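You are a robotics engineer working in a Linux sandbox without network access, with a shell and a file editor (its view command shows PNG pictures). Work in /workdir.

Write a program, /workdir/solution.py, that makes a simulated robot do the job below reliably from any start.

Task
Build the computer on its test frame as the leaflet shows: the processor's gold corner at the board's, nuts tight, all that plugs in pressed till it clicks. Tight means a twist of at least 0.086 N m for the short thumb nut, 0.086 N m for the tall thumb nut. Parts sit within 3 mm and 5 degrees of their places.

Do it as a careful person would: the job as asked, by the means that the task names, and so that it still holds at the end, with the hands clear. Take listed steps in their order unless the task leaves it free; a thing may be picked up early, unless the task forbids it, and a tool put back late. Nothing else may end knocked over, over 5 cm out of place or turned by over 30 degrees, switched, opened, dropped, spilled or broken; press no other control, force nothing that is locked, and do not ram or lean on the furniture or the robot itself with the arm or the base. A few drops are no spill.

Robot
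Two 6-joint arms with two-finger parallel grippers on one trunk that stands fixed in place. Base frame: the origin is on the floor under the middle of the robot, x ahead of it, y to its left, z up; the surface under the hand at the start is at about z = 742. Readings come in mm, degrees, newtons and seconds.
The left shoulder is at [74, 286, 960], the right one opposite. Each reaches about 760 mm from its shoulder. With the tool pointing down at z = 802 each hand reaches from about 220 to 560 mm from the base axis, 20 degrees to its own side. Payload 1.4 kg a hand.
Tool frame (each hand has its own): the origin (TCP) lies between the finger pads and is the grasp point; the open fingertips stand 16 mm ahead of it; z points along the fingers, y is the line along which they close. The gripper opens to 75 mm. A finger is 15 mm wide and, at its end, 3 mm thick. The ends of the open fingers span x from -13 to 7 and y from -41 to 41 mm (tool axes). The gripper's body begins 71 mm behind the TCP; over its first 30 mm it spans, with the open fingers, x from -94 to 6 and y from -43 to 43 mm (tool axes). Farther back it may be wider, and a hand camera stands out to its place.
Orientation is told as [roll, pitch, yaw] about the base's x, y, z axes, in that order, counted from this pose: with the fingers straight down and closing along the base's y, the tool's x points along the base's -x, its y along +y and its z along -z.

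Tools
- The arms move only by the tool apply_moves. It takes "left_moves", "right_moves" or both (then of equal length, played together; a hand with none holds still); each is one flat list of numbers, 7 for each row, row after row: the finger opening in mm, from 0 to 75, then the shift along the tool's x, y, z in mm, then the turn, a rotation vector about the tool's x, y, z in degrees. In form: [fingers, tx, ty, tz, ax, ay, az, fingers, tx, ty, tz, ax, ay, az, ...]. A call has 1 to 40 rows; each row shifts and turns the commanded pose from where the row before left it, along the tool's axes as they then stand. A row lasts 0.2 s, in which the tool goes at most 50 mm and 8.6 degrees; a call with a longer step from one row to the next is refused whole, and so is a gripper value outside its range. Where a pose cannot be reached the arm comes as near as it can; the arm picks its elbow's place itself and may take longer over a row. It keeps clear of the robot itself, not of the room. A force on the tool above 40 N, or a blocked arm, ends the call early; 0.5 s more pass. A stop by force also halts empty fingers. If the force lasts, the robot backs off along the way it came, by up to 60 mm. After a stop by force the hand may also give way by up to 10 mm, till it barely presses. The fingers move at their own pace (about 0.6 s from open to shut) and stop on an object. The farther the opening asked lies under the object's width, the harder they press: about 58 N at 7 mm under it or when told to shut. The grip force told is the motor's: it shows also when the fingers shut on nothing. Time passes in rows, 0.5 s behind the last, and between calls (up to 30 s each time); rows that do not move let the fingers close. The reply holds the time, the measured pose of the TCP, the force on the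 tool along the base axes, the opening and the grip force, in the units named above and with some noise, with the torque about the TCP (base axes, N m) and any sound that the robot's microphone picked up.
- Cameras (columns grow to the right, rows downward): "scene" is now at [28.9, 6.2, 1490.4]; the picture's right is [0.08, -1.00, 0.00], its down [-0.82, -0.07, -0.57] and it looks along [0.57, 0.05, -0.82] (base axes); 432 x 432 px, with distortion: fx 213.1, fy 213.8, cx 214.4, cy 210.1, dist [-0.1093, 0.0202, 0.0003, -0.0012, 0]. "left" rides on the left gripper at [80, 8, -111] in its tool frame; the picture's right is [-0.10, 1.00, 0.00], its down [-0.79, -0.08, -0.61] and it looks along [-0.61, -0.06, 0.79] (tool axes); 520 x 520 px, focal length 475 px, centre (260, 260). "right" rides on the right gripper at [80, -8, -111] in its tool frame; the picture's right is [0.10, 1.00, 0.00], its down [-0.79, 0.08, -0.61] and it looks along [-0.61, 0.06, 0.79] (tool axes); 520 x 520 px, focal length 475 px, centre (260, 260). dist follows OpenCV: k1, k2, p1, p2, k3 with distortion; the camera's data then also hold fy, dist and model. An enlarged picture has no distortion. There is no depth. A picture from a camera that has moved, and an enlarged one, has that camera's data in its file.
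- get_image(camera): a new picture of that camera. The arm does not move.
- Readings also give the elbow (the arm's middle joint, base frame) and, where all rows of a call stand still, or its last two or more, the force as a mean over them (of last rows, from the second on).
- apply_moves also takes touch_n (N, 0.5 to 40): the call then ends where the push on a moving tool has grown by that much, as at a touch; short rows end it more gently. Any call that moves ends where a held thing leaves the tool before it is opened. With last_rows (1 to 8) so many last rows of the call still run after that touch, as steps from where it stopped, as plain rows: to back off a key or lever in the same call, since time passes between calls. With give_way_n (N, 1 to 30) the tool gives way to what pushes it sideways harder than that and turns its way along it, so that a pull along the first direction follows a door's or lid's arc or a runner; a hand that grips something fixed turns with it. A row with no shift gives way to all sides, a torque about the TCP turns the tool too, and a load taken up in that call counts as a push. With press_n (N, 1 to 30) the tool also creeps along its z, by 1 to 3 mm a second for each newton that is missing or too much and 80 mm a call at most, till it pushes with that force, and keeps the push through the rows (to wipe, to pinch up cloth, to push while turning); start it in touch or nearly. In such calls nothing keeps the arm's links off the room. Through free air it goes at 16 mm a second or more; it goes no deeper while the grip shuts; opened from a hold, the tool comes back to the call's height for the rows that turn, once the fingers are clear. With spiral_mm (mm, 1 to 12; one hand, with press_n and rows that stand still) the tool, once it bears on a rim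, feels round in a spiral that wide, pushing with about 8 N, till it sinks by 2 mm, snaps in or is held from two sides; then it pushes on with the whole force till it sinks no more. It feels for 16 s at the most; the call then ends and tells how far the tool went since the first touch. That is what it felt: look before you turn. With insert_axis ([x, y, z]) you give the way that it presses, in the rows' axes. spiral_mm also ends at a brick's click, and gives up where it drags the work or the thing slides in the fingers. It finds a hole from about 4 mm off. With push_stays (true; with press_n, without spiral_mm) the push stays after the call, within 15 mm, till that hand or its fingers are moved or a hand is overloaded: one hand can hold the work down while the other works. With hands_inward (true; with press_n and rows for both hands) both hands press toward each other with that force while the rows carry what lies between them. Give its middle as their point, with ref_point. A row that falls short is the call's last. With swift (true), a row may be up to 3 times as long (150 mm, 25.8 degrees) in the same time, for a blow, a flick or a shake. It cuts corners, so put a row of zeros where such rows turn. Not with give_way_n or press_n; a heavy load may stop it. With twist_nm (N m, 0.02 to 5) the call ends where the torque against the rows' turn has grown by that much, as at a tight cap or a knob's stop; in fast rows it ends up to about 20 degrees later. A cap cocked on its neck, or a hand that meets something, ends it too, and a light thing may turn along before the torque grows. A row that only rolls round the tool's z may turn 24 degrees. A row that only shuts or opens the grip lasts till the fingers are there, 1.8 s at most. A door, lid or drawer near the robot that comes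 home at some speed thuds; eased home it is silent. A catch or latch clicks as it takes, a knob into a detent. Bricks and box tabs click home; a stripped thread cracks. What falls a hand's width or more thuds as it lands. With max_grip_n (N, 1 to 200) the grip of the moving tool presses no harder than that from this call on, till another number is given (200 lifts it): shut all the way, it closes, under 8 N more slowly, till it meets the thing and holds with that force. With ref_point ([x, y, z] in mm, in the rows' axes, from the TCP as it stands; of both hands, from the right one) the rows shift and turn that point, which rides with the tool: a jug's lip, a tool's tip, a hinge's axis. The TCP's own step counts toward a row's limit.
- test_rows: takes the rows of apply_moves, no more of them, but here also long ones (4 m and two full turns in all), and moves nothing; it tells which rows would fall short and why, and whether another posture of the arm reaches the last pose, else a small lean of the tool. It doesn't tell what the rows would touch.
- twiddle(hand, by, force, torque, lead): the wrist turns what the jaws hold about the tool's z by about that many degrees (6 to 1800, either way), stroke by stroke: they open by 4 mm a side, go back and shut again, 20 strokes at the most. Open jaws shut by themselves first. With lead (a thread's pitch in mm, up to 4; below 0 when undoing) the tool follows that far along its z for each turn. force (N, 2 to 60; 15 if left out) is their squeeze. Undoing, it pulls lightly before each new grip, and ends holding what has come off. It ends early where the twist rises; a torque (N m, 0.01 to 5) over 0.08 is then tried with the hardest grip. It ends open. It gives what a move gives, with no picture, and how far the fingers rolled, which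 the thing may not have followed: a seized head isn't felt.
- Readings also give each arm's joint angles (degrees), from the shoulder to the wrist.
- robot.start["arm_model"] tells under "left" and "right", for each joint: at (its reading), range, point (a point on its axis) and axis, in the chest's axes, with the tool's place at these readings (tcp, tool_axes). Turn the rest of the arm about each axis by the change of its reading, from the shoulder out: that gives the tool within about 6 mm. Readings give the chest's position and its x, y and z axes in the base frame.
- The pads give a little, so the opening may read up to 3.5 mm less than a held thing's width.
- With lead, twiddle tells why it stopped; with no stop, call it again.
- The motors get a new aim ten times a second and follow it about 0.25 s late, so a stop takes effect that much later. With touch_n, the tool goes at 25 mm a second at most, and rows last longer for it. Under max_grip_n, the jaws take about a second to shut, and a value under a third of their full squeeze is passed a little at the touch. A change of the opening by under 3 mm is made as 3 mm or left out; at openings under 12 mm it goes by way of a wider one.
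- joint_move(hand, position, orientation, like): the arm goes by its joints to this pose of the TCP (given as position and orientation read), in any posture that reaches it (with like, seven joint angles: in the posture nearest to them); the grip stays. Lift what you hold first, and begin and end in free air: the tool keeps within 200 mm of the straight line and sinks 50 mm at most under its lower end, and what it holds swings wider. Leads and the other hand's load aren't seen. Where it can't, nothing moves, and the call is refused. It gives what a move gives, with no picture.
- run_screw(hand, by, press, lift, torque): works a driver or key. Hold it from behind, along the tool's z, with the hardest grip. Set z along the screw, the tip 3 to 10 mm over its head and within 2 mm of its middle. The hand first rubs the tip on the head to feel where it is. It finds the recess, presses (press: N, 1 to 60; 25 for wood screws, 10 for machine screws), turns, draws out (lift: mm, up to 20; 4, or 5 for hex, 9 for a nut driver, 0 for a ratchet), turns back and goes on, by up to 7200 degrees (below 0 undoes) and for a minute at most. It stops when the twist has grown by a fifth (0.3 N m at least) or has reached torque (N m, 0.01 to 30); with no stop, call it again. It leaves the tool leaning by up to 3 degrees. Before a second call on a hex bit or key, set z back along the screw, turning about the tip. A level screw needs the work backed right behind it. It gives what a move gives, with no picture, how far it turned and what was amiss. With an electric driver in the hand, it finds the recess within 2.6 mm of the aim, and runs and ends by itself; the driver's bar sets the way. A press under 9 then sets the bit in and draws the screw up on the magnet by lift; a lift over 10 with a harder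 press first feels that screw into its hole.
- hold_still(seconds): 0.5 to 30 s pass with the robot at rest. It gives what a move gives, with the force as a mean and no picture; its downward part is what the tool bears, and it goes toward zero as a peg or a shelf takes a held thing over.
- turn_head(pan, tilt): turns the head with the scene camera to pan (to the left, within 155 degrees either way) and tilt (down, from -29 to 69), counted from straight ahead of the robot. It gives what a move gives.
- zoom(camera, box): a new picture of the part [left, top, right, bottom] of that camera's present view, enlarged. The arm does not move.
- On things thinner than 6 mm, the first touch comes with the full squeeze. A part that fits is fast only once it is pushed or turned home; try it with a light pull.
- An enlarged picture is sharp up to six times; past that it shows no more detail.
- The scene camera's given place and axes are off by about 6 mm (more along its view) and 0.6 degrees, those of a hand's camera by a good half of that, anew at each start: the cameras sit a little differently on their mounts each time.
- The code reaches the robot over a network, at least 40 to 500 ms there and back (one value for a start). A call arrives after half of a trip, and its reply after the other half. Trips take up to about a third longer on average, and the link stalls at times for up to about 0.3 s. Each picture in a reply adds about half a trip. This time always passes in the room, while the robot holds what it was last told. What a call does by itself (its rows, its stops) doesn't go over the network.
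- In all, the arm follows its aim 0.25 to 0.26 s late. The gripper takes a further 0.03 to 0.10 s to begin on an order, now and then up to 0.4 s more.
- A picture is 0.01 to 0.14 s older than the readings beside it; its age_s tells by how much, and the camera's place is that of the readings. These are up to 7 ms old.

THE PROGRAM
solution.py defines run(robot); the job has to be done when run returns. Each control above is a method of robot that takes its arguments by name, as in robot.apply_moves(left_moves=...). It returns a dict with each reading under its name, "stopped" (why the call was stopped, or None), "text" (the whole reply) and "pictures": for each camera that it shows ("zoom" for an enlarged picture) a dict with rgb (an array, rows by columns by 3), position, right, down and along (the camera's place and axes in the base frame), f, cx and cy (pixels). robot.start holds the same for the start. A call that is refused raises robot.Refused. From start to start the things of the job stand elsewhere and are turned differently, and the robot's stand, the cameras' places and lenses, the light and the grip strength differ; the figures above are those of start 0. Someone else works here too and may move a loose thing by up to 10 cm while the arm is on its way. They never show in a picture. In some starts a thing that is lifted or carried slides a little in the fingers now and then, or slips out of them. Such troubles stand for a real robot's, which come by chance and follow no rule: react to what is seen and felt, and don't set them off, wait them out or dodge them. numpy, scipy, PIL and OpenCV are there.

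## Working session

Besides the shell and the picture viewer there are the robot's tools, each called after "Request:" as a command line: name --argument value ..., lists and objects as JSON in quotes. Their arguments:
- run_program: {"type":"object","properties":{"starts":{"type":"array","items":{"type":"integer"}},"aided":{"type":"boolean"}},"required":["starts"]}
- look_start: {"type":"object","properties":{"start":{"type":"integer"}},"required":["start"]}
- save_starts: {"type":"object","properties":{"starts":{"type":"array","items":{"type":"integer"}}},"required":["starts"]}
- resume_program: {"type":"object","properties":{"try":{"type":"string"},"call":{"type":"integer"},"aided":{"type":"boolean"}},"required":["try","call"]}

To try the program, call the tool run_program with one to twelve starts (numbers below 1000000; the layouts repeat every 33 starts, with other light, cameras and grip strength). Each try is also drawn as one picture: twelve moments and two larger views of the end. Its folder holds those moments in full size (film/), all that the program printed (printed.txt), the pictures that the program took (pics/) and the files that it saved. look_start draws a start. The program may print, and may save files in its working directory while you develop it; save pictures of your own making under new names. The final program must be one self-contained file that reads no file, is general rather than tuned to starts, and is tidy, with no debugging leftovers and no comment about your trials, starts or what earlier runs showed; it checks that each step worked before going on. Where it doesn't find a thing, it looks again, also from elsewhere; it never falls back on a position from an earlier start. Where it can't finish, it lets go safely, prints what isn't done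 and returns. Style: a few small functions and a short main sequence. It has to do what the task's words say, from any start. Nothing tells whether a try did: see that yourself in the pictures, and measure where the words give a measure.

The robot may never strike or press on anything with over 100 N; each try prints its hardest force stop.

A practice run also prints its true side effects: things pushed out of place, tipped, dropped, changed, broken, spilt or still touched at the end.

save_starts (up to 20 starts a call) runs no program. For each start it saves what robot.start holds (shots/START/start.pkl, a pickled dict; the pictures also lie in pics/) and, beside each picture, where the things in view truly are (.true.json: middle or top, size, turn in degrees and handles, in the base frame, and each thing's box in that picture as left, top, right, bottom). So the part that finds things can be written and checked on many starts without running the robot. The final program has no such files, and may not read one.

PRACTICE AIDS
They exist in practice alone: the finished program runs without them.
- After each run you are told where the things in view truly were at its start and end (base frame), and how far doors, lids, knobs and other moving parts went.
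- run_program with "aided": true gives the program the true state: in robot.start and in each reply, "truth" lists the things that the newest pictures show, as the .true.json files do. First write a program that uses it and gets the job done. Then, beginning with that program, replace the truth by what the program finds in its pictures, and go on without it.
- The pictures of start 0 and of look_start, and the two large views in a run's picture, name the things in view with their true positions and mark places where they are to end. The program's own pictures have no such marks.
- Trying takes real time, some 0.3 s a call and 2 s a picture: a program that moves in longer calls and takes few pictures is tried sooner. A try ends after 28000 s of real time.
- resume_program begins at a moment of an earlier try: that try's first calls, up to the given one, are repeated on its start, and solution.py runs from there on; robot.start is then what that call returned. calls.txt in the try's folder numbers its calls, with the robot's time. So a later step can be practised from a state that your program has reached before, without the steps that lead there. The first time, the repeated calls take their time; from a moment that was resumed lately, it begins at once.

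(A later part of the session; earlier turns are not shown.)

```bash
cd /workdir; cat src/80_skills.py
```

```text
# ---------------------------------------------------------------- looking closely

def outlooks(arm, points, heights, distances, pitches):
    """Tool poses in which the arm's camera faces some points: the poses, their costs, the camera's offsets and the lines of sight."""
    targets = [shift(*-apply(shift(80, 0, -111) @ turn(y=-27), distance * Z)) for distance in distances]
    poses = np.array([shift(*points.mean(0)) @ turn(z=yaw) @ turn(x=sway) @ turn(y=pitch) @ OVER @ target
                      for yaw in range(0, 360, 15) for sway in (-30, 0, 30) for pitch in pitches for target in targets])
    cost = reach_cost(arm, shift(z=-20) @ poses, heights, [75])
    cost += np.random.default_rng(arm.bench.attempt).random(len(cost)) * min(arm.bench.attempt, 3)
    poses, cost = poses[np.isfinite(cost)], cost[np.isfinite(cost)]
    eyes = (poses @ arm.camera.local)[:, :3, 3]
    lines, blocked = heights.sight(points, eyes)
    return poses, cost + 4 * blocked, eyes - points.mean(0), lines


def viewpoints(bench, arms, point, count, distance):
    """One of the arms and tool poses from which its camera sees a point, from well different sides."""
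    heights, found = bench.heights(*bench.arms), []
    for arm in arms:
        poses, cost, eyes, _ = outlooks(arm, (point + 4 * Z)[None], heights, (distance, distance + 65), (-40, -20, 0, 20))
        if len(poses):
            cost, total, chosen = cost + norm(eyes, axis=1) / 60 + 3 * (.7 - unit(eyes)[:, 2]).clip(0), 0, []
            for _ in range(count):
                total, chosen = total + cost.min(), chosen + [poses[cost.argmin()]]
                cost = cost + 12 * (unit(eyes) @ unit(eyes[cost.argmin()]) - .4).clip(0)
            found.append((total, arm, chosen))
    return min(found, key=lambda f: f[0], default=(0, None, []))[1:]


def look_from(arm, pose):
    arm.opening = 75
    arm.travel(pose)
    return arm.bench.look(arm)


def calibrate(bench, arms):
    """Has each of these hands look at the frame and at its tray, to learn anew where it truly is."""
    for arm in arms:
        arm.other().park()
        arm.forget()
        arm.misses, tray = 0, bench.trays[bench.arms.index(arm)]
        for thing, count in ((bench.frame, 2), (tray, 1)):
            for pose in viewpoints(bench, [arm], apply(thing.pose(), thing.solids[0].points.mean(0)), count, 380)[1]:
                look_from(arm, pose)


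def post_watcher(bench, part, pose):
    """Sends the free hand to where it sees a held part at this pose from the side. Gives the arms that can then see it."""
    arm, other, tool, points = part.holder(), part.holder().other(), pose @ inv(part.local), apply(pose, part.kind.dots)
    points = points[np.argsort(points[:, 2])[np.linspace(0, len(points) // 2, 10).astype(int)]]
    poses, cost, eyes, lines = outlooks(other, points, bench.heights(part, *bench.arms), (300, 380, 465), (-45, -30, -15, 0))
    hidden = np.any([distance_to(solids, apply(inv(at), lines)) < 2 for solids, at in gripper(tool, arm.gap)], (0, 3))
    cost += (4 * hidden.mean(1) + norm(eyes, axis=1) / 200 - 1.5 * (unit(eyes) @ tool[:3, 1]) ** 2
             + 3 * (unit(eyes) @ unit((tool @ arm.camera.local)[:3, 3] - points.mean(0))) ** 2)
    order = np.argsort(cost)
    for k in order[apart((arm.shoulder, tool), (other.shoulder, poses[order])) > 200][:40]:
        way = np.array([other.pose_at(joints) for joints in other.route(poses[k])[::-3]])
        if apart((arm.shoulder, tool), (other.shoulder, way)).min() > 200 and clearance(tool[None], 75, way, 75, 7).min() > 45:
            note('  watcher', cost[k], eyes[k])
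            look_from(other, poses[k])
            return other, arm
    note('  watcher', 99., 0)
    return arm,


def inspect(bench, part):
    """Looks at a stray part from two sides and finds anew how it lies, there or nearby. Tells whether it is found."""
    last = part.middle()
    for _ in range(3):
        middle, size, wide, close = part.middle(), part.kind.size, [], []
        arm, poses = viewpoints(bench, bench.arms, middle, 2, max(190, 1.65 * size + 60))
        for pose in poses:
            arm.other().park()
            wide.append(look_from(arm, pose))
            close.append(bench.picture(arm, middle + (size / 2 + 18) * np.r_[np.eye(3), -np.eye(3)]))
        if close and spot(bench, part, close, middle, 18 + size / 6):
            part.turn_round(close, 0)
            if False not in bench.world.observe(part, close[-1]):
                part.stray = False
                return True
        if not (wide and spot(bench, part, wide, middle, 115)):
            break
    part.missed.append(last)
    return False


def find(bench, part):
    """Makes sure where a stray part is: about where it was, else wherever the head or a hand sees it."""
    last, (x, y, z) = part.middle(), bench.table.place()
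    for again in (False, True, True):
        if again:
            part.solids = None
            survey(bench)
        if part.solids and inspect(bench, part):
            return
    for point in sorted(grid(x + 60, x + MAT_DEPTH, y - MAT_WIDTH + 70, y, 170, z), key=lambda point: norm(point - last)):
        arm, poses = viewpoints(bench, bench.arms, point, 1, 330)
        for pose in poses:
            arm.other().park()
            part.solids = None
            if spot(bench, part, [look_from(arm, pose)], point, 115) and inspect(bench, part):
                return
    part.solids = None
    raise Trouble(f'the {part.name} is not in sight')


# ---------------------------------------------------------------- taking parts, passing them on and setting them down

def close_on(bench, part, hold):
    """Shuts the fingers on a part, which from then on moves with the hand."""
    arm, part.stray = hold.arm, not part.holder()
    arm.grip(0, 30 if part.kind is PROCESSOR else 200)
    if not max(hold.width - 4.5, 1) < arm.gap < hold.width + 1.5:
        part.missed.append(part.middle())
        raise Trouble(f'the fingers missed the {part.name}')
    part.stray = False
    part.hand_to(arm)
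    part.loosen((.3, 2, .3, 3, 1, 3), arm.pose(), arm.place())
    bench.world.impose(part, arm, arm.pose() @ inv(hold.tool), (50, .15, 50, .4, 50, .4), arm.pose() @ shift(z=8))
    arm.load = part


def take(bench, part, hold):
    """Picks a part up."""
    arm, low = hold.arm, -1.6 if part.kind in (PROCESSOR, BEEPER, *NUTS) else -.7

    def grasp(height):
        tool = part.pose() @ hold.tool
        return shift(*height * (Z - tool[2, 1] * tool[:3, 1])) @ tool

    arm.other().park()
    arm.opening = opening_for(hold.width)
    tips, heights = np.concatenate(hand_dots(arm.opening)[:2]), bench.heights(bench.chest, *bench.arms)
    out = way_out(apply(grasp(0), tips))
    above = 3 - heights.headroom(np.array([grasp(0), out @ grasp(0)]), tips, 6).min().clip(max=0)
    arm.travel(out @ grasp(above + 25))
    bench.look(arm)
    view = bench.picture(arm, apply(part.pose(), part.kind.points))
    if False in bench.world.observe(part, view) or (part.kind is PROCESSOR or not part.parent) and part.turn_round([view]):
        part.stray = True
        raise Trouble(f'the {part.name} is not as it was')
    arm.glide(out @ grasp(above))
    bench.examine([arm], part)
    arm.reach(out @ grasp(above), 2.5)
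    arm.glide(grasp(above), grasp(low))
    bench.examine([arm], part)
    height = arm.place()[2]
    arm.reach(grasp(low), 1.5, 1)
    if min(height, arm.place()[2]) > grasp(3)[2, 3]:
        part.stray = True
        raise Trouble(f'the fingers do not get down beside the {part.name}')
    arm.reach(grasp(low), 1.5, 2)
    if heights.headroom(grasp(0)[None], tips, -2)[0] < (4 if part.kind is BOARD else 2):
        lean = abs(grasp(0)[2, 1])
        if lean > .2:  # the lower finger rises as it shuts, so the hand can go deeper
            arm.grip(hold.width + 3)
            arm.reach(grasp(low - 4 * lean), 1, 1)
        arm.land([arm.pose()], 1.5, arm.tip())
        note('  landed', step_to(grasp(0), arm.pose()))
        landed = grasp(arm.place()[2] - grasp(0)[2, 3])
        if norm(landed[:3, 3] - arm.place()) > 2.5:
            arm.land([landed], 1.5, arm.tip())
    note('  grasp off', step_to(grasp(0), arm.pose()))
    close_on(bench, part, hold)
    arm.lift(45)


def pass_on(bench, part, hold, meeting):
    """Passes a part from the hand that holds it to the other."""
    giver, taker = part.holder(), hold.arm
    taker.park()
    giver.travel(meeting @ inv(part.local))
    bench.examine([giver], part)
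    taker.opening = opening_for(hold.width)
    taker.travel(part.pose() @ hold.tool @ shift(z=-100))
    try:
        for back in (45, 22, 0):
            taker.glide(part.pose() @ hold.tool @ shift(z=-back))
            views = bench.examine([taker, giver], part)
            if not views and back == 45:
                part.stray = True
                raise Trouble(f'the {part.name} is not seen in the hand')
            for view in views:
                bench.world.observe(view.camera.parent.other(), view)
        taker.reach(part.pose() @ hold.tool, 1.5)
        note('  pass off', step_to(part.pose() @ hold.tool, taker.pose()))
        close_on(bench, part, hold)
    finally:
        free = giver if taker.load else taker
        free.release()
        free.glide(free.pose() @ shift(z=-100))
        free.park()


def fetch(bench, part, way):
    if not part.holder():
        take(bench, part, way.holds[0])
    if way.meeting is not None:
        pass_on(bench, part, way.holds[1], way.meeting)


def let_go(part, parent):
    """Opens the hand without a push on the part, which stays on the parent, and draws the hand up."""
    arm = part.holder()
    part.hand_to(parent)
    part.loosen((.7, .7, .7, 1.5, 1.5, 1.5))
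    arm.load = None
    arm.push(arm.pose(), -Z, part.place())
    arm.release()
    arm.lift(50)


def set_down(bench, part, pose):
    arm, sunk = part.holder(), -bench.heights(part, bench.chest, *bench.arms).headroom(pose[None], part.kind.feet, -2)[0]
    arm.other().park()
    arm.travel(shift(z=25 + max(sunk, 0)) @ pose @ inv(part.local))
    bench.look(arm)
    bench.examine([arm], part)
    arm.glide(shift(z=6) @ pose @ inv(part.local))
    arm.land([shift(z=-1) @ pose @ inv(part.local)], 2, part.middle())
    part.stray = True
    let_go(part, None)


def put_aside(bench, part, kept_free=()):
    """Takes a part to a free place, not under any of these poses of the frame."""
    note('aside', part.name)
    if part.stray:
        find(bench, part)
    part.level()
    way = Planner(bench, part).to_rest(kept_free)
    fetch(bench, part, way)
    set_down(bench, part, way.goal)


def shove(bench, part):
    """Pushes or drags a part with shut fingertips to a freer place."""
    arm, pose, move, force, end = shove_for(bench, part)
    tool, arm.opening = inv(part.pose()) @ pose, 0
    arm.other().park()
    arm.travel(shift(z=45) @ pose)
    bench.look(arm)
    bench.examine([arm], part)
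    start, part.stray = part.pose() @ tool, True
    arm.reach(shift(z=part.middle()[2] - apply(start, TIP * Z)[2] + 20) @ start, 2)
    arm.land([start], force, arm.tip())
    for share in np.linspace(0, 1, int(norm(move) / 15) + 2)[1:]:
        goal = shift(*share * move) @ start
        if not arm.push(goal, (1 + force / 2) * unit(move) - force * Z, arm.tip()) or norm(step_to(arm.pose(), goal)[:2]) > 25:
            break
    part.put(None, about(part.place(), share * step_to(part.pose(), end)) @ part.pose(), (3,) * 6, stray=True)
    arm.push(arm.pose(), 0 * Z, arm.tip())
    arm.lift(45)
    arm.release()


def make_room(bench, part):
    """Takes away the loose neighbour that most keeps the hands from a part or, if that does not help, shoves the part."""
    def cost(other):
        planner = Planner(bench, part, without=other)
        return planner.least(planner.start)

    if part.holder():
        return put_aside(bench, part)
    near = [other for other in bench.parts if other.solids and not other.fitted and 0 < norm(other.middle() - part.middle()) < 250]
    other = min(near, key=lambda other: cost(other) + other.kind.weight / 4, default=None)
    if cost(other) < cost(None) - .3 and bench.attempt % 3 < 2:
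        return put_aside(bench, other, [shift(*part.place())])
    shove(bench, part)


def bring(bench, part, parent, seat):
    """Gets a part into a hand that can take it to its seat. Gives the seat, turned as suits that hand."""
    for fair in (10, 15, 25, 50):
        if part.stray:
            find(bench, part)
        part.level()
        goal = parent.pose() @ seat
        planner = Planner(bench, part, goal)
        cramped = fair == 10 and bench.attempt in (2, 4, 6) and planner.least(planner.start) > 5
        way = Way(np.inf) if cramped else planner.to_seat(fair)
        if not np.isfinite(way.cost):
            make_room(bench, part)
            continue
        note('way', [(h.arm.side, h.width, h.tool[:3, 3], round(180 - tilt_of(part.pose() @ h.tool))) for h in way.holds], way.cost, way.goal[:3, 3])
        fetch(bench, part, way)
        if norm(way.goal[:3, 3] - goal[:3, 3]) < 1:
            return seat @ inv(goal) @ way.goal
        set_down(bench, part, way.goal)
    raise Trouble(f'the {part.name} does not come to hand')


# ---------------------------------------------------------------- drawing the frame within reach

def draw_frame(bench, move):
    """Draws the frame over the mat with both hands, pulling the harder the more it lags."""
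    frame, pair = bench.frame, handles(bench, move)
    note('handles', move, [(h.width, h.tool[:3, 3], round(180 - tilt_of(h.tool))) for h in pair])
    bench.arms[1].park()
    for arm, tool, width in pair:
        arm.opening = opening_for(width + 2)
        for go, height in ((arm.travel, 45), (arm.glide, 20)):
            go(shift(z=height) @ frame.pose() @ tool)
            bench.look(arm)
        arm.reach(frame.pose() @ tool, 2)
    for arm in bench.arms:
        arm.grip(0)
    if not all(width - 4.5 < arm.gap < width + 2 for arm, _, width in pair):
        raise Trouble('the fingers missed the frame')
    starts, before, pulls = [arm.pose() for arm in bench.arms], np.array([arm.tip() for arm in bench.arms]), [6 * unit(move)] * 2
    for share in np.r_[np.linspace(0, 1, int(norm(move) / 20) + 2)[1:], 1, 1]:
        aims = [arm.joints_at(shift(*share * move) @ start) + arm.bias + lead(arm.side, arm.joints, pull, arm.tip())
                for arm, start, pull in zip(bench.arms, starts, pulls)]
        bench.play({arm: np.linspace(arm.aim, aim, 5)[1:] for arm, aim in zip(bench.arms, aims)})
        after = np.array([arm.tip() for arm in bench.arms])
        lags = (before + share * move - after) * [1, 1, 0]
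        pulls = (pulls + .05 * lags).clip(-13, 13)
        if share == 1 and norm(lags, axis=1).max() < 5:
            break
    note('  lag', *lags, *pulls)
    angle = np.degrees(np.arcsin(np.cross(unit(before[1] - before[0]), unit(after[1] - after[0]))[2]))
    frame.local = about(before.mean(0), np.r_[(after - before).mean(0)[:2], 0, 0, 0, angle]) @ frame.local
    frame.loosen((3, 3, .2, .05, .05, 1.5))
    for arm in bench.arms:
        arm.push(arm.pose(), 0 * Z, arm.tip())
        arm.release()
    for arm in bench.arms:
        arm.lift(60)
        bench.look(arm)


def bring_frame_near(bench):
    """Clears the frame's way and draws it nearer, as long as that helps."""
    for _ in range(3):
        move = best_move(bench)
        if not move.any() or bench.attempt > 3:
            return
        for part in bench.parts:
            if part.holder() or part.solids and not part.parent and swept(bench, part, move[None])[0]:
                put_aside(bench, part, [shift(*share * move) @ bench.frame.pose() for share in (.25, .5, .75, 1)])
        draw_frame(bench, move)
```

```bash
cd /workdir; cat src/85_fit.py src/90_main.py
```

```text
# ---------------------------------------------------------------- fitting parts

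def offset(part, parent, seat):
    """How far a part is beside its seat, and how far the points of its underside are above their places there."""
    pose = inv(parent.pose()) @ part.pose()
    return (pose - seat)[:2, 3], (apply(pose, part.kind.sole) - apply(seat, part.kind.sole))[:, 2]


def sits(part, parent, seat):
    """Whether a part that does not plug in has gone down over its posts or into its socket; a nut, as far as its thread."""
    beside, above = offset(part, parent, seat)
    if part.kind in NUTS:
        return norm(beside) < 2.5 and above.max() < part.kind.entry - max(.5, norm(beside) - .3)
    return norm(beside) < 2.5 and above.max() < min(part.kind.entry - 1, 3)


def press(bench, part, parent, seat):
    """Presses a held part down; one that plugs in, harder and harder until it clicks or goes astray."""
    arm, clicks, start = part.holder(), bench.clicks, part.place()
    goal = shift(z=-offset(part, parent, seat)[1].mean()) @ arm.pose()
    for force in range(6, 32, 5) if part.kind.clicks else [5]:
        able = arm.push(goal, -force * Z, start)
        note('  pressed', force, part.place() - start, arm.force)
        if bench.clicks > clicks or not able or norm((part.place() - start)[:2]) > 3 + force / 10 + part.kind.entry / 5:
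            break
    if part.kind.clicks and bench.clicks <= clicks:
        arm.push(arm.pose(), -Z, start)
        part.unsettle()


def insert(bench, part, parent, seat):
    """Dips a held part into its seat until it goes in, and presses it home. Gives the arms that watch."""
    arm, entry, clicks, grasp = part.holder(), part.kind.entry, bench.clicks, part.local
    aside, rim, astray = np.zeros(2), 0, False

    def tool(height):
        return parent.pose() @ shift(*aside, entry + height) @ seat @ inv(part.local)

    def watch():
        seen = bench.clicks > clicks or bench.examine(watchers, part, parent, seat)
        note('  off', step_to(seat, inv(parent.pose()) @ part.pose()))
        return seen

    def home():
        return bench.clicks > clicks if part.kind.clicks else sits(part, parent, seat)

    arm.other().park()
    arm.travel(tool(20))
    bench.look(arm)
    watchers = post_watcher(bench, part, tool(4) @ part.local)
    if not watch() and len(watchers) > 1:
        part.stray = True
        raise Trouble(f'the {part.name} is not seen in the hand')
    for attempt in range(9):
        if norm(turn_of(inv(grasp) @ part.local)) > 15:
            raise Trouble(f'the {part.name} has turned in the fingers')
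        if astray:
            arm.lift(14 + max(entry - offset(part, parent, seat)[1].min(), 0))
        if astray or attempt % 3 == 0:
            arm.glide(tool(5 + rim))
            watch()
            arm.reach(tool(3 + rim), 2.5)
        arm.land([tool(3 + rim)] * 2 + [tool(-1.5)], 3, part.place())
        note('  pecked', step_to(seat, inv(parent.pose()) @ part.pose()), aside)
        part.loosen((.2, .1, .3, .2, .7, .2), arm.pose(), arm.place())
        parent.loosen((.2, .2, 0, 0, 0, .05))
        watch()
        beside, above = offset(part, parent, seat)
        rim, astray = np.clip(above.mean() - entry, 0, 6), norm(beside) > (4 if above.min() < entry - 1 else 7)
        if not home() and part.kind not in NUTS and norm(beside) < 3.5 and above.mean() < entry + (.7 + attempt if norm(beside) < 1.3 else -1.5):
            press(bench, part, parent, seat)
            watch()
            beside, above = offset(part, parent, seat)
            astray = norm(beside) > 4
            if part.kind.clicks and not home() and not astray and above.max() < entry - 2 and off_centre(arm.pose(), part.pose()) > 25:
                let_go(part, parent)
                raise Trouble(f'the {part.name} has to be pressed nearer to its middle')
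        if home():
            return watchers
        spiral = apply(turn(z=137.5 * (attempt + 9 * bench.attempt)), (.3 + .1 * attempt) * X)[:2]
        aside = (aside - .45 * beside.clip(-4, 4) + spiral).clip(-2.5, 2.5)
    raise Trouble(f'the {part.name} did not go into its seat')


def fit_part(bench, part, parent, seat):
    """Puts a part on its seat and makes sure that it is there."""
    if part.stray:
        find(bench, part)
    if part.kind.clicks or part.holder() or not sits(part, parent, seat):
        seat = bring(bench, part, parent, seat)
        watchers = insert(bench, part, parent, seat)
        part.fitted, clicks = part.kind.clicks, bench.clicks
        let_go(part, parent)
        if part.kind.clicks:
            part.fitted = bench.clicks >= clicks
        else:
            views = bench.examine(watchers, part, parent, seat)
            note('  seated', step_to(seat, part.local))
            part.fitted = bool(views) and sits(part, parent, seat) and not part.turn_round(views)
        if not part.fitted:
            part.stray = True
            raise Trouble(f'the {part.name} does not sit')
    part.fitted = True


def strokes_for(bench, part, pose):
    """An arm, its opening and its tool's poses, against the nut's seat, through the best stroke that turns the nut clockwise."""
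    heights, head, found = bench.heights(part, *bench.arms), shift(z=part.kind.points[:, 2].max() - 2.5), []
    for arm, pitch, opening in itertools.product(bench.arms, (-14, 0, -25, -32), (30, 24)):
        tools = np.array([head @ turn(z=-a) @ turn(y=pitch) @ OVER @ shift(z=4 - TIP) for a in np.arange(0, 360, 7.2)])
        cost = reach_cost(arm, pose @ tools, heights, [opening]) + abs(pitch + 14) / 50 + (30 - opening) / 10
        for count, first in itertools.product(range(7, 32, 2), range(len(tools))):
            chosen = (first + np.arange(count)) % len(tools)
            found.append((cost[chosen].max() + 60 / count, arm, opening, tools[chosen]))
    cost, *best = min(found, key=lambda f: f[0])
    note('  tighten', cost, best[0].side, best[1], len(best[2]), 180 - tilt_of(best[2][0]))
    if not np.isfinite(cost):
        raise Trouble(f'no hand can turn the {part.name}')
    return best


def stroke(part, arm, opening, poses, test):
    """Turns a nut through one stroke and goes back. With test, tells whether it resisted a twist above the one asked for."""
    def turn_through(way, **options):
        return arm.follow(arm.led(way) + lead(arm.side, way, -2 * Z, part.place()), **options)

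    arm.reach(poses[0], 2)
    arm.grip(0, 45)
    if not 12 < arm.gap < 18:
        part.fitted, part.stray = False, True
        raise Trouble(f'the fingers missed the {part.name}')
    way = arm.joints_at(poses)
    resisted = test and bool(turn_through(way[1:4], expected='torque grew', twist_nm=.1)['stopped'])
    way = way[:9:2] if resisted else way[::2]
    turn_through(way[1 + test:], swift=True)
    note('  stroke', test, resisted, step_to(arm.pose_at(way[-1]), arm.pose()), arm.gap)
    arm.opening = opening
    arm.move(way[::-1], [arm.aim], swift=True, max_grip_n=200)
    return resisted


def tighten(bench, part, parent, seat):
    """Turns a nut down on its post until it is so tight that the fingers slip on it and it twice resists the test."""
    arm, opening, tools = strokes_for(bench, part, parent.pose() @ seat)
    arm.other().park()
    arm.opening, resisted = opening, 0
    for go, height in ((arm.travel, 30), (arm.glide, 16)):
        go(shift(z=height) @ parent.pose() @ seat @ tools[0])
        bench.look(arm)
    for count, turned in enumerate(np.arange(0, 6000, 7.2 * (len(tools) - 1))):
        if count % 4 == 3:
            bench.look(arm)
        resisted = resisted + 1 if stroke(part, arm, opening, parent.pose() @ seat @ tools, bool(turned > 1700)) else 0
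        if resisted == 2:
            return arm.lift(40)
    part.fitted, part.stray = False, True
    raise Trouble(f'the {part.name} does not get tight')


# ---------------------------------------------------------------- the job

TRIES = 8


def mount(bench, part, parent, seat):
    """One step of the leaflet."""
    if not part.fitted:
        fit_part(bench, part, parent, seat)
    part.settle(parent, seat, (.5, .5, .2, .05, .05, .25))
    if part.kind in NUTS:
        tighten(bench, part, parent, seat)


def check_supply(bench):
    """Nothing holds the power supply in its seat: looks at it again, and puts it back if it has been knocked."""
    part = next(part for part in bench.parts if part.kind is SUPPLY)
    arm, poses = viewpoints(bench, bench.arms, part.middle(), 1, 330)
    for pose in poses * part.fitted:
        arm.other().park()
        look_from(arm, pose)
        part.loosen((1, 1, 1, 2, 2, 1))
        part.fitted = bool(bench.examine([arm], part, bench.frame, SUPPLY_SEAT)) and sits(part, bench.frame, SUPPLY_SEAT)
        part.stray = not part.fitted
        note('  supply', part.fitted, step_to(SUPPLY_SEAT, part.local))
    mount(bench, part, bench.frame, SUPPLY_SEAT)


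def recover(bench):
    """After some trouble, gets both hands clear, with what they still hold, and looks over the table."""
    for arm in bench.arms:
        if not arm.load:
            arm.release()
    for arm in bench.arms:
        if arm.place()[2] < 900 or arm.adrift:
            arm.lift(40)
    afresh = bench.attempt % 3 == 0
    if afresh or not any(arm.load for arm in bench.arms):
        survey(bench)
    calibrate(bench, [arm for arm in bench.arms if not arm.load and (arm.misses or afresh)])
    for arm in bench.arms:
        if arm.load and (arm.load.stray or afresh):
            arm.load.stray = False
            put_aside(bench, arm.load)


def persist(action, bench, *arguments):
    """Does something, and tries again after any trouble."""
    for bench.attempt in range(TRIES):
        try:
            if bench.attempt:
                recover(bench)
            return action(bench, *arguments)
        except Exception as trouble:
            note('TROUBLE', trouble if isinstance(trouble, Trouble) else traceback.format_exc()[-600:].replace('\n', ' '))
            if bench.attempt == TRIES - 1:
                raise
            print(f'Trying again: {trouble}.')


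def stand_down(bench):
    """Sets down what a hand still holds and takes both hands away."""
    for arm in bench.arms:
        if arm.load:
            put_aside(bench, arm.load)
    for arm in bench.arms:
        arm.park()


def run(robot):
    bench = Bench(robot)
    try:
        bench.face_table()
        persist(survey, bench)
        persist(calibrate, bench, bench.arms)
        persist(bring_frame_near, bench)
        for kind, on_board, seat in STEPS:
            part = next(part for part in bench.parts if part.kind is kind and not part.fitted)
            persist(mount, bench, part, bench.board if on_board else bench.frame, seat)
        persist(check_supply, bench)
    except Exception as trouble:
        print(f'Stopped: {trouble}. Not fitted:', ', '.join(part.name for part in bench.parts if not part.fitted))
            recover(bench)
        persist(stand_down, bench)
```

```bash
cd /workdir; cat src/75_plan.py
```

```text
# ---------------------------------------------------------------- choosing how to hold and carry a part

OWN_BODY = Heights([(CHEST, np.eye(4))])
PAD = grid(-4.5, 5, -8.2, TIP, 1.5)[:, [0, 2, 1]]
Hold = collections.namedtuple('Hold', 'arm tool width')  # the tool's pose is in the part's axes
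Way = collections.namedtuple('Way', 'cost holds goal meeting', defaults=(None, None, None))


@functools.cache
def holds(kind):
    """The ways to hold a kind of part: the tool's poses in the part's axes, the widths there and how poor each hold is."""
    found = []
    for point, axis, width in kind.pinches:
        fingers = np.concatenate(hand_dots(width + 1.5)[:2] + (PALM_DOTS,))
        for angle, way, bite in itertools.product(range(0, 360, 5), (1, -1), (-1, 0, 1, 2, 4, 7, 11)):
            along = apply(turn(*axis * angle), np.roll(axis, 1))
            if (kind.ups @ along).min() > -.5 or axis is Z and len(kind.turns) > 4 and angle:
                continue
            pose = shift(*(point - (TIP - bite) * along))
            pose[:3, :3] = np.c_[np.cross(way * axis, along), way * axis, along]
            touch = apply(pose, PAD)[np.all([kind.within(apply(pose, PAD + s * (width / 2 - .8) * Y)) for s in (1, -1)], 0)]
            if len(touch) > 3 and not kind.within(apply(pose, fingers)).any():
                tight = any(kind.within(apply(pose, fingers + off)).any() for off in (4 * X, -4 * X, 2 * Z))
                top = kind.points[:, 2].max()
                shallow = max(touch[:, 2].min() - max(top / 2, top - 35), 0) * (kind.size > 100 and axis is not Z)
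                found.append((pose, width, 10 / len(touch) + 100 / len(touch) ** 2 + abs(bite) / 40 + 2 * tight + shallow / 10
                              + norm((touch.mean(0) - kind.middle)[:2]) / 40))
    return tuple(map(np.array, zip(*found)))


def reach_cost(arm, poses, heights, gaps):
    """The cost of having the tool at each of these poses, and of lifting it from there. The robot refuses an aim too near its chest."""
    cost = 3 * (1 + poses[:, 2, 2]) + np.maximum(*(strain(arm.joints_at(shift(z=z) @ poses)) for z in (0, 50)))
    cost[cost < 6] += (8 - heights.wrist_room(arm, poses[cost < 6])).clip(0) / 4
    cost[cost < 6] += (130 - norm(body_at(poses[cost < 6])[..., :2] - MAST, axis=2).min(1)).clip(0) / 12
    for gap in gaps:
        cost[cost < 6] += heights.squeeze(poses[cost < 6], gap) / len(gaps)
    near = (cost < 6) & (poses[:, 0, 3] < CHEST_FRONT + 160)
    aims, points = chain(arm.side, arm.joints_at(poses[near]) + arm.bias)[0], np.concatenate(hand_dots(max(gaps)))
    cost[near] += sum(price * (OWN_BODY.headroom(aims, points, margin) < 0) for margin, price in ((-2, 6), (5, 1.5)))
    return np.where(cost < 6, cost, np.inf)


def off_centre(tools, seat):
    """How far beside the middle of a seat the fingertips push, with the tool at a pose or at each of many."""
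    return norm((tools @ np.r_[0, 0, TIP - 4, 1] - seat[:, 3])[..., :2], axis=-1)


def fitting_cost(arm, kind, seat, poses, heights):
    """The cost of fitting a part with the tool in each of these poses: for a poor view of its foot and for a poor push."""
    cameras, foot = poses @ arm.camera.local, seat[:3, 3] + (kind.entry + 2) * Z
    sight = unit(foot - cameras[:, :3, 3])
    cost = (1.5 * heights.sight(foot[None], cameras[:, :3, 3])[1] + 1.5 * ((sight * cameras[:, :3, 2]).sum(1) < .9)
            + (.3 - norm(sight[:, :2], axis=1)).clip(0) * kind.middle[2] / 5)
    if not kind.clicks:
        return cost
    joints = arm.joints_at(poses)
    give = lead(arm.side, joints, -27 * Z, foot)
    body = distance_to(CHEST, body_at(chain(arm.side, joints + give)[0])).min(1)
    return (cost + ((abs(give).max(1) - 10).clip(0) / 3) ** 2 + strain(joints + give).clip(max=4) + (8 - body).clip(0, 16) / 4
            + (off_centre(poses, seat) / 20) ** 2)


def options(arm, kind, tools, widths, pose, heights, seated=False):
    """For each hold, the cost of having the part in this pose with it, and the turn of the part that suits it best."""
    poses = pose @ kind.turns[:, None] @ tools
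    askew = abs(poses[..., 2, 1])
    upright, cost = (poses[..., 2, 2] < -.5) & (askew < (.55 if len(kind.turns) > 4 else .75)), np.full(poses.shape[:2], np.inf)
    for width in np.unique(widths):
        chosen = upright & (widths == width)
        cost[chosen] = reach_cost(arm, poses[chosen], heights, (opening_for(width), width)) + 5 * askew[chosen]
    free = np.isfinite(cost)
    if seated and free.any():
        cost[free] += fitting_cost(arm, kind, pose, poses[free], heights)
    elif free.any():
        cost[free] += heights.sight(apply(pose, kind.middle)[None] + 5 * Z, (poses[free] @ arm.camera.local)[:, :3, 3])[1]
    return cost.min(0), kind.turns[cost.argmin(0)]


def clearance(first, first_gap, second, second_gap, every=1):
    """For pairs of tool poses, how far the two grippers are from each other; less for their bodies than for their tips."""
    room = np.inf
    for step, gap, other_gap in ((inv(first) @ second, second_gap, first_gap), (inv(second) @ first, first_gap, second_gap)):
        for points, spare in zip(hand_dots(gap), (0, 3, 10)):
            moved = np.float32(points[::every]) @ np.float32(step[:, :3, :3]).transpose(0, 2, 1) + np.float32(step[:, None, :3, 3])
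            moved[..., 1] = abs(moved[..., 1])
            room = np.minimum(room, np.minimum(distance_to(PALM + WRIST, moved), distance_to(FINGER_BULK, moved - other_gap / 2 * Y)).min(1) - spare)
    return room


def meeting_for(giver, taker, kind, heights):
    """The cost and the part's pose for passing it from one hold to the other."""
    poses = np.tile(np.eye(4), (4000, 1, 1))
    poses[:, :3, :3] = Rotation.random(len(poses), 0).as_matrix()
    poses[:, :3, 3] = np.random.default_rng(0).uniform((340, -60, 880), (440, 60, 950), (len(poses), 3)) - poses[:, :3, :3] @ kind.middle
    cost = (1 - poses[:, 2, 2]) * norm(kind.middle) / 40
    for hold in (giver, taker):
        tools = poses @ hold.tool
        inward = -tools[:, 1, 2] * SIDE[hold.arm.side]
        cost += np.where(inward > .3, 1 - inward + tools[:, 2, 2].clip(0) * 2, np.inf)
        for back in (0, 100):
            cost += strain(hold.arm.joints_at(tools @ shift(z=-back))) / 2
            free = np.flatnonzero(cost < 6)
            drawn = tools[free] @ shift(z=-back)
            cost[free[(heights.headroom(drawn, BODY_DOTS, 18) < 25) | (heights.wrist_room(hold.arm, drawn) < 10)]] = np.inf
    cost += np.where(apart(*((hold.arm.shoulder, poses @ hold.tool) for hold in (giver, taker))) > 140, 0, np.inf)
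    return (cost.min(), poses[cost.argmin()]) if cost.min() < 6 else (np.inf, None)


class Planner:
    """Finds the best way to bring one part to a pose: in one hand, from hand to hand, or by setting it down on the way.

    After trouble, its liking for the holds varies at random, and it tires of the hold that a hand may already have."""

    def __init__(self, bench, part, seat=None, without=None):
        self.bench, self.part, self.kind, self.heights, self.known = bench, part, part.kind, bench.heights(part, without, *bench.arms), {}
        self.start, self.seat, (self.tools, self.widths, self.poor) = part.pose(), seat, holds(part.kind)
        whim = np.random.default_rng(bench.attempt).normal(size=(3, 4)) * (1.5, 1.5, 1.5, .05)
        self.poor = self.poor + .5 * min(bench.attempt, 3) * (1 + np.sin((self.tools[:, :3] * whim).sum((1, 2))))
        if not part.parent:
            self.start = shift(z=np.clip(-self.heights.headroom(self.start[None], self.kind.feet, -2)[0], 0, 2.5)) @ self.start
        elif part.holder():
            self.tools, self.widths = np.r_[self.tools, [inv(part.local) @ shift(z=-1.5)]], np.r_[self.widths, part.holder().gap + 1]
            self.poor = np.r_[self.poor, 0]

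    def options(self, arm, pose):
        key, last = (arm, pose.tobytes()), np.arange(len(self.tools)) == len(holds(self.kind)[0])
        if pose is self.start and self.part.holder():
            return np.where(last & (arm is self.part.holder()), 0, np.inf), np.tile(UP, (len(last), 1, 1))
            cost, turns = options(arm, self.kind, self.tools, self.widths, pose, self.heights, pose is self.seat)
            self.known[key] = cost + self.poor / 2 + last * (pose is self.seat) * 12 * (self.bench.attempt % 2 == 0), turns

    def least(self, pose):
        """The least cost of having the part in this pose."""
        return min(self.options(arm, pose)[0].min() for arm in self.bench.arms)

    def direct(self, start, goal):
        ways = []
        for arm in self.bench.arms:
            (first, taken), (second, left) = self.options(arm, start), self.options(arm, goal)
            k = (first + second).argmin()
            ways.append(Way(first[k] + second[k], [Hold(arm, taken[k] @ self.tools[k], self.widths[k])], goal @ left[k] @ inv(taken[k])))
        return min(ways, key=lambda way: way.cost)

    def passed(self, start, goal, giver, taker):
        tools, widths, poor, random = self.tools, self.widths, self.poor, np.random.default_rng(0)
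        (first, taken), (second, left) = self.options(giver, start), self.options(taker, goal)
        if not np.isfinite(first.min() + second.min()):
            return Way(np.inf)
        a, b = (random.choice(len(tools), 60000, p=np.exp(-c) / np.exp(-c).sum()) for c in (first, second))
        turns = self.kind.turns[random.integers(len(self.kind.turns), size=len(a))]
        mine, yours = taken[a] @ tools[a], turns @ tools[b]
        roomy = ((mine[:, :3, 2] * yours[:, :3, 2]).sum(1) < .6) & (norm((mine - yours) @ (*WRIST_MIDDLE, 1), axis=1) > 145)
        cost = np.where(roomy & (roomy.cumsum() <= 3000), 2 + first[a] + second[b] + (poor[a] + poor[b]) / 2, np.inf)
        for count, every, spare in ((3000, 9, (0, 0)), (700, 3, (0, 11)), (200, 1, (0, 11)), (200, 1, (11, 0))):
            best = np.argsort(cost)[:count]
            best, before, cost = best[np.isfinite(cost[best])], cost, np.full(len(a), np.inf)
            for gaps in set(zip(widths[a[best]], widths[b[best]])):
                k = best[(widths[a[best]] == gaps[0]) & (widths[b[best]] == gaps[1])]
                room = clearance(mine[k], gaps[0] + spare[0], yours[k], gaps[1] + spare[1], every)
                cost[k] = before[k] + np.where(room > 2, 1.5 / room.clip(2), np.inf)
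        ways = [Way(np.inf)]
        for k in np.argsort(cost)[:min(30, np.isfinite(cost).sum())]:
            pair = Hold(giver, mine[k], widths[a[k]]), Hold(taker, yours[k], widths[b[k]])
            more, meeting = meeting_for(*pair, self.kind, self.heights)
            ways.append(Way(cost[k] + more / 2, pair, goal @ left[b[k]] @ inv(turns[k]), meeting))
            if sum(way.meeting is not None for way in ways) == 4:
                break
        return min(ways, key=lambda way: way.cost)

    def leg(self, start, goal, bound=np.inf):
        way = self.direct(start, goal)
        for giver, taker in itertools.permutations(self.bench.arms if self.kind.weight < 3 else (), 2):
            if self.options(giver, start)[0].min() + self.options(taker, goal)[0].min() + 4 < min(way.cost, bound):
                way = min(way, self.passed(start, goal, giver, taker), key=lambda way: way.cost)
        return way

    def rests(self, kept_free=()):
        """Poses on the mat or a tray in which the part could be set down, with room round it."""
        kind, (x, y, _) = self.kind, self.bench.table.place()
        if kind is BOARD:
            yield from (self.bench.trays[0].pose() @ LEFT_HOMES[0][1] @ turn(z=angle) for angle in (0, 90, 180, 270))
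        heights = Heights(self.bench.world.bodies([self.part, *self.bench.arms]) + [
            (block(-160, 160, -116, 116, 0, 9, BLACK), pose) for pose in (self.bench.frame.pose(), *kept_free)])
        places = grid(max(x + 35, 230), x + MAT_DEPTH, y - MAT_WIDTH + 35, y, 8)
        places[:, 2] = heights.at(places)
        places = places[(places[:, 2] - heights.at(places, -min(np.ptp(kind.points[:, :2]) / 2 + 8, 24)) < 1) & (places[:, 2] < TABLE_TOP + 9)]
        far = np.sort([norm((places - arm.shoulder)[:, :2], axis=1) for arm in self.bench.arms], 0)
        for rest in kind.rests:
            for angle in np.arange(0, 360 / len(kind.turns) if abs(rest[2, 2]) > .9 else 360, 45):
                points = apply(turn(z=angle) @ rest, kind.dots) * [1, 1, 0]
                points = points[np.unique(points // 10, axis=0, return_index=True)[1]]
                cost = (far[0] - 420).clip(0) / 60 + (far[1] - 520).clip(0) / 200 + (300 - places[:, 0]).clip(0) / 60
                for margin, over, price in ((10, 1, np.inf), (18, 8, 1), (35, 15, 1), (60, 30, 1)):
                    cost += np.where(heights.at(places[:, None] + points, margin).max(1) > places[:, 2] + over, price, 0)
                for _ in range(4):
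                    if np.isfinite(cost).any():
                        place = places[cost.argmin()]
                        cost[norm(places - place, axis=1) < 80] = np.inf
                        yield shift(*place) @ turn(z=angle) @ rest

    def to_seat(self, fair):
        """The way to the seat or, if that costs more than is fair, maybe to a resting place from which the seat is easily reached."""
        start, seat = self.start, self.seat
        best = self.leg(start, seat)
        if best.cost > fair and self.least(seat) + 5 < best.cost:
            for rest in sorted(self.rests(), key=lambda rest: sum(
                    min(self.direct(*ends).cost, 7 + self.least(rest)) for ends in ((start, rest), (rest, seat))))[:8]:
                first = self.leg(start, rest, best.cost - 4)
                cost = first.cost + 2 + (self.leg(rest, seat, best.cost - first.cost - 2).cost if first.cost + 4 < best.cost else np.inf)
                best = first._replace(cost=cost) if cost < best.cost else best
        return best

    def to_rest(self, kept_free=()):
        """The way to a resting place."""
        rests = list(self.rests(kept_free))
        best = min((self.direct(self.start, rest) for rest in rests), key=lambda way: way.cost, default=Way(np.inf))
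        for rest in rests:
            best = best if np.isfinite(best.cost) else self.leg(self.start, rest)
        if not np.isfinite(best.cost) and self.part.holder():
            best = min((self.righted(rest) for rest in rests), key=lambda way: way.cost, default=best)
        if not np.isfinite(best.cost):
            raise Trouble(f'there is no place for the {self.part.name}')
        return best

    def righted(self, rest):
        """The way to a resting place for a part that hangs askew: when it meets the table, it will pivot in the fingers."""
        angles = np.arange(-90, 91, 10)
        tools = np.array([self.tools[-1] @ about(8 * Z, np.r_[0 * Z, angle * Y]) for angle in angles])
        cost, turns = options(self.part.holder(), self.kind, tools, self.widths[-1] + 0 * angles, rest, self.heights)
        k = (cost + abs(angles) / 20).argmin()
        return Way(cost[k] + abs(angles[k]) / 20, goal=rest @ turns[k] @ tools[k] @ inv(self.tools[-1]))


def slides(bench, part, heights, random, count=2000, step=6):
    """Ways in which a fingertip may push a part through its middle or drag it by its top, as far as nothing is in the way.

    Gives for each where the fingertip starts, its move, whether it drags, the part's shift and turn, and a cost for where it ends."""
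    def spatial(flat, z=0):
        return np.stack([flat.real, flat.imag, z + 0 * flat.real], -1)

    points = random.permutation(apply(part.pose(), part.kind.dots))[:120]
    middle, spokes = part.middle() @ [1, 1j, 0], (points - part.middle()) @ [1, 1j, 0]
    ways, drags = np.exp(2j * np.pi * random.random(count)), random.random(count) < .6
    behind = (Heights(part.bodies()).at(spatial(middle - np.arange(100)[:, None] * ways), 2) < TABLE_TOP).argmax(0)
    grips = np.where(drags, .7 * random.choice(spokes, count), -(behind + random.uniform(4, 10, count)) * ways)
    angles, free, found = np.zeros(count), np.ones(count, bool), []
    sunk = (heights.at(points, -1) - points[:, 2] - 1).clip(0).sum()
    for length in range(step, 150, step):
        angles = angles + step * (ways * np.conj(grips * np.exp(1j * angles))).imag / (abs(grips) ** 2 + part.kind.size ** 2 / 10)
        shifts = length * ways + grips * (1 - np.exp(1j * angles))
        moved = spatial(middle + shifts[:, None] + spokes * np.exp(1j * angles)[:, None], points[:, 2])
        ground, ends = heights.at(moved, -1), spatial(middle + shifts)
        inside = apply(inv(bench.table.pose()), ends)[:, :2] / (MAT_DEPTH, -MAT_WIDTH)
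        free &= ((ground - points[:, 2] - 1).clip(0).sum(1) < sunk + 3) & (abs(inside - .5) < np.maximum(.46, abs(inside[0] - .5))).all(1)
        far = np.min([norm((ends - arm.shoulder)[:, :2], axis=1) for arm in bench.arms], 0)
        cost = (sum(heights.at(moved, margin) > ground.min(1, keepdims=True) + 3 for margin in (5, 12, 25)).mean(1) * 2
                + (far - 430).clip(0) / 50 + (240 - ends[:, 0]).clip(0) / 30 + length / 200 + 25 / length)
        found += [np.c_[spatial(middle + grips), spatial((length + 6 * ~drags) * ways), drags,
                        spatial(shifts), np.degrees(angles)[:, None] * Z, cost][free]]
    found = np.concatenate(found)
    return [np.split(row, [3, 6, 7, 13]) for row in found[np.argsort(found[:, -1] - random.gumbel(0, .4, len(found)))[:400]]]


def shove_for(bench, part):
    """The arm, the tool's pose, its move and the force with which shut fingertips best shove a part to where it can be taken, and that pose."""
    kind, planner, own, tips, found = part.kind, Planner(bench, part), Heights(part.bodies()), hand_dots(0)[0], []
    heights, pose, middle = planner.heights, part.pose(), part.middle()
    up = pose[:3, :3] @ kind.ups[(kind.ups @ pose[2, :3]).argmax()]
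    level = about(middle, np.r_[0 * Z, unit(np.cross(up, Z)) * np.degrees(np.arccos(min(up[2], 1)))]) @ pose
    tools = np.array([turn(z=yaw) @ turn(x=sway) @ turn(y=pitch) @ OVER @ shift(z=-TIP)
                      for yaw in range(0, 360, 30) for sway in (-25, 0, 25) for pitch in (-45, -25, 0, 20)])
    for start, move, drags, step, cost in slides(bench, part, heights, np.random.default_rng(bench.attempt)):
        poses = shift(*start) @ tools
        on_part = own.headroom(poses, tips, 0)
        on_rest = np.min([heights.headroom(shift(*share * move) @ poses, tips, 3) for share in np.linspace(0, 1, 16)], 0)
        poses[:, 2, 3] -= np.minimum(on_part, on_rest)
        bears = on_part < on_rest - .5 if drags else (on_part > on_rest) & (own.headroom(shift(*14 * unit(move)) @ poses, tips, 0) < -2)
        for arm in bench.arms if bears.any() else ():
            costs = np.max([reach_cost(arm, shift(*share * move + Z) @ poses[bears], heights, [0]) for share in (0, .5, 1)], 0)
            if np.isfinite(costs.min()):
                end = about(middle, step) @ level
                end = shift(z=-heights.headroom(end[None], kind.feet, -1)[0]) @ end
                total = cost[0] / 2 + costs.min() / 2 + min(planner.least(end), 8) + drags[0] * (1 + 8 * norm(up[:2]))
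                found.append((total, arm, poses[bears][costs.argmin()], move, 5 if drags else 1, end))
                break
        if len(found) == 25:
            break
    if not found:
        raise Trouble(f'no way is free to take the {part.name}')
    note('shove', min(f[0] for f in found), len(found))
    return min(found, key=lambda f: f[0])[1:]


def swept(bench, part, moves):
    """Whether the frame would touch a part if it were drawn by each of these moves."""
    points = apply(part.pose(), part.kind.dots[::5]) - moves[:, None, None] * np.linspace(.1, 1, 7)[:, None, None]
    return (abs(apply(inv(bench.frame.pose()), points)[..., :2]) < (162, 118)).all(-1).any((1, 2))


def best_move(bench):
    """How to draw the frame, past the trays, so that the hands reach its seats best."""
    frame, (front, _, _) = bench.frame.pose(), bench.table.place()
    seats = np.array([apply(frame @ BOARD_SEAT if on_board else frame, seat[:3, 3]) for _, on_board, seat in STEPS])
    kinds = [kind for kind, _, _ in STEPS]
    trays = Heights([body for tray in bench.trays for body in tray.bodies()])
    moves = np.r_[[0 * Z], grid(-260, 1, -120, 121, 6)]
    way = apply(frame, dots(FRAME[:1], 10)) + moves[:, None, None] * np.linspace(.2, 1, 5)[:, None, None]
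    blocked = ((trays.at(way, 5) > TABLE_TOP).sum((1, 2))
               + 1.5 * sum(swept(bench, part, moves) for part in bench.parts if part.solids and not part.parent))
    moved = seats + moves[:, None]
    left, right = (norm((moved - arm.shoulder)[..., :2], axis=2) for arm in bench.arms)
    awkward = (np.minimum(left, right) - 440).clip(0) ** 2 + 3 * (275 - moved[..., 0]).clip(0) ** 2
    heavy = (left[:, kinds.index(BOARD)] - 490).clip(0) ** 2 + (right[:, kinds.index(SUPPLY)] - 540).clip(0) ** 2
    cost = awkward @ [3 if kind in NUTS else 1 for kind in kinds] / 2000 + heavy / 100 + norm(moves, axis=1) / 200 + moves.any(1) * (3 + 5 * blocked)
    cost[1:][(way[1:, -1, :, 0].min(1) < front + 3) | (norm(moves[1:], axis=1) < 12)] = np.inf
    return moves[cost.argmin()]


def handles(bench, move):
    """A hold on the frame for each hand, on either side of the line along which it is to move."""
    (tools, widths, _), frame, costs = holds(TEST_FRAME), bench.frame.pose(), []
    heights = Heights(bench.world.bodies([bench.frame, *bench.arms]) + [(FRAME[:1], pose) for pose in (frame, shift(*move) @ frame)])
    for arm in bench.arms:
        aside = apply(frame, tools[:, :3, 3] + TIP * tools[:, :3, 2]) - frame[:3, 3]
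        aside = aside @ unit(np.cross(move, Z)) * SIDE[arm.side]
        cost = sum(options(arm, TEST_FRAME, tools, widths, shift(*part * move) @ frame, heights)[0] for part in (0, 1)) + 100 / aside.clip(1)
        depth = tools[:, 2, 3] + TIP * tools[:, 2, 2]
        whim = np.random.default_rng(bench.attempt).random(len(tools)) * bench.attempt
        costs.append(cost + abs(depth - np.where(widths > 12, 12, 7)) / 4 + whim)
    a, b = (np.ravel(k) for k in np.meshgrid(*(np.argsort(cost)[:60] for cost in costs)))
    cost = costs[0][a] + costs[1][b] + np.where(clearance(tools[a], 26, tools[b], 26, 5) > 12, 0, np.inf)
    cost += (190 - apart(*((arm.shoulder, shift(*move) @ frame @ tools[k]) for arm, k in zip(bench.arms, (a, b))))).clip(0) / 8
    if not np.isfinite(cost.min()):
        raise Trouble('the hands cannot take hold of the frame')
    return [Hold(arm, tools[k[cost.argmin()]], widths[k[cost.argmin()]]) for arm, k in zip(bench.arms, (a, b))]
```

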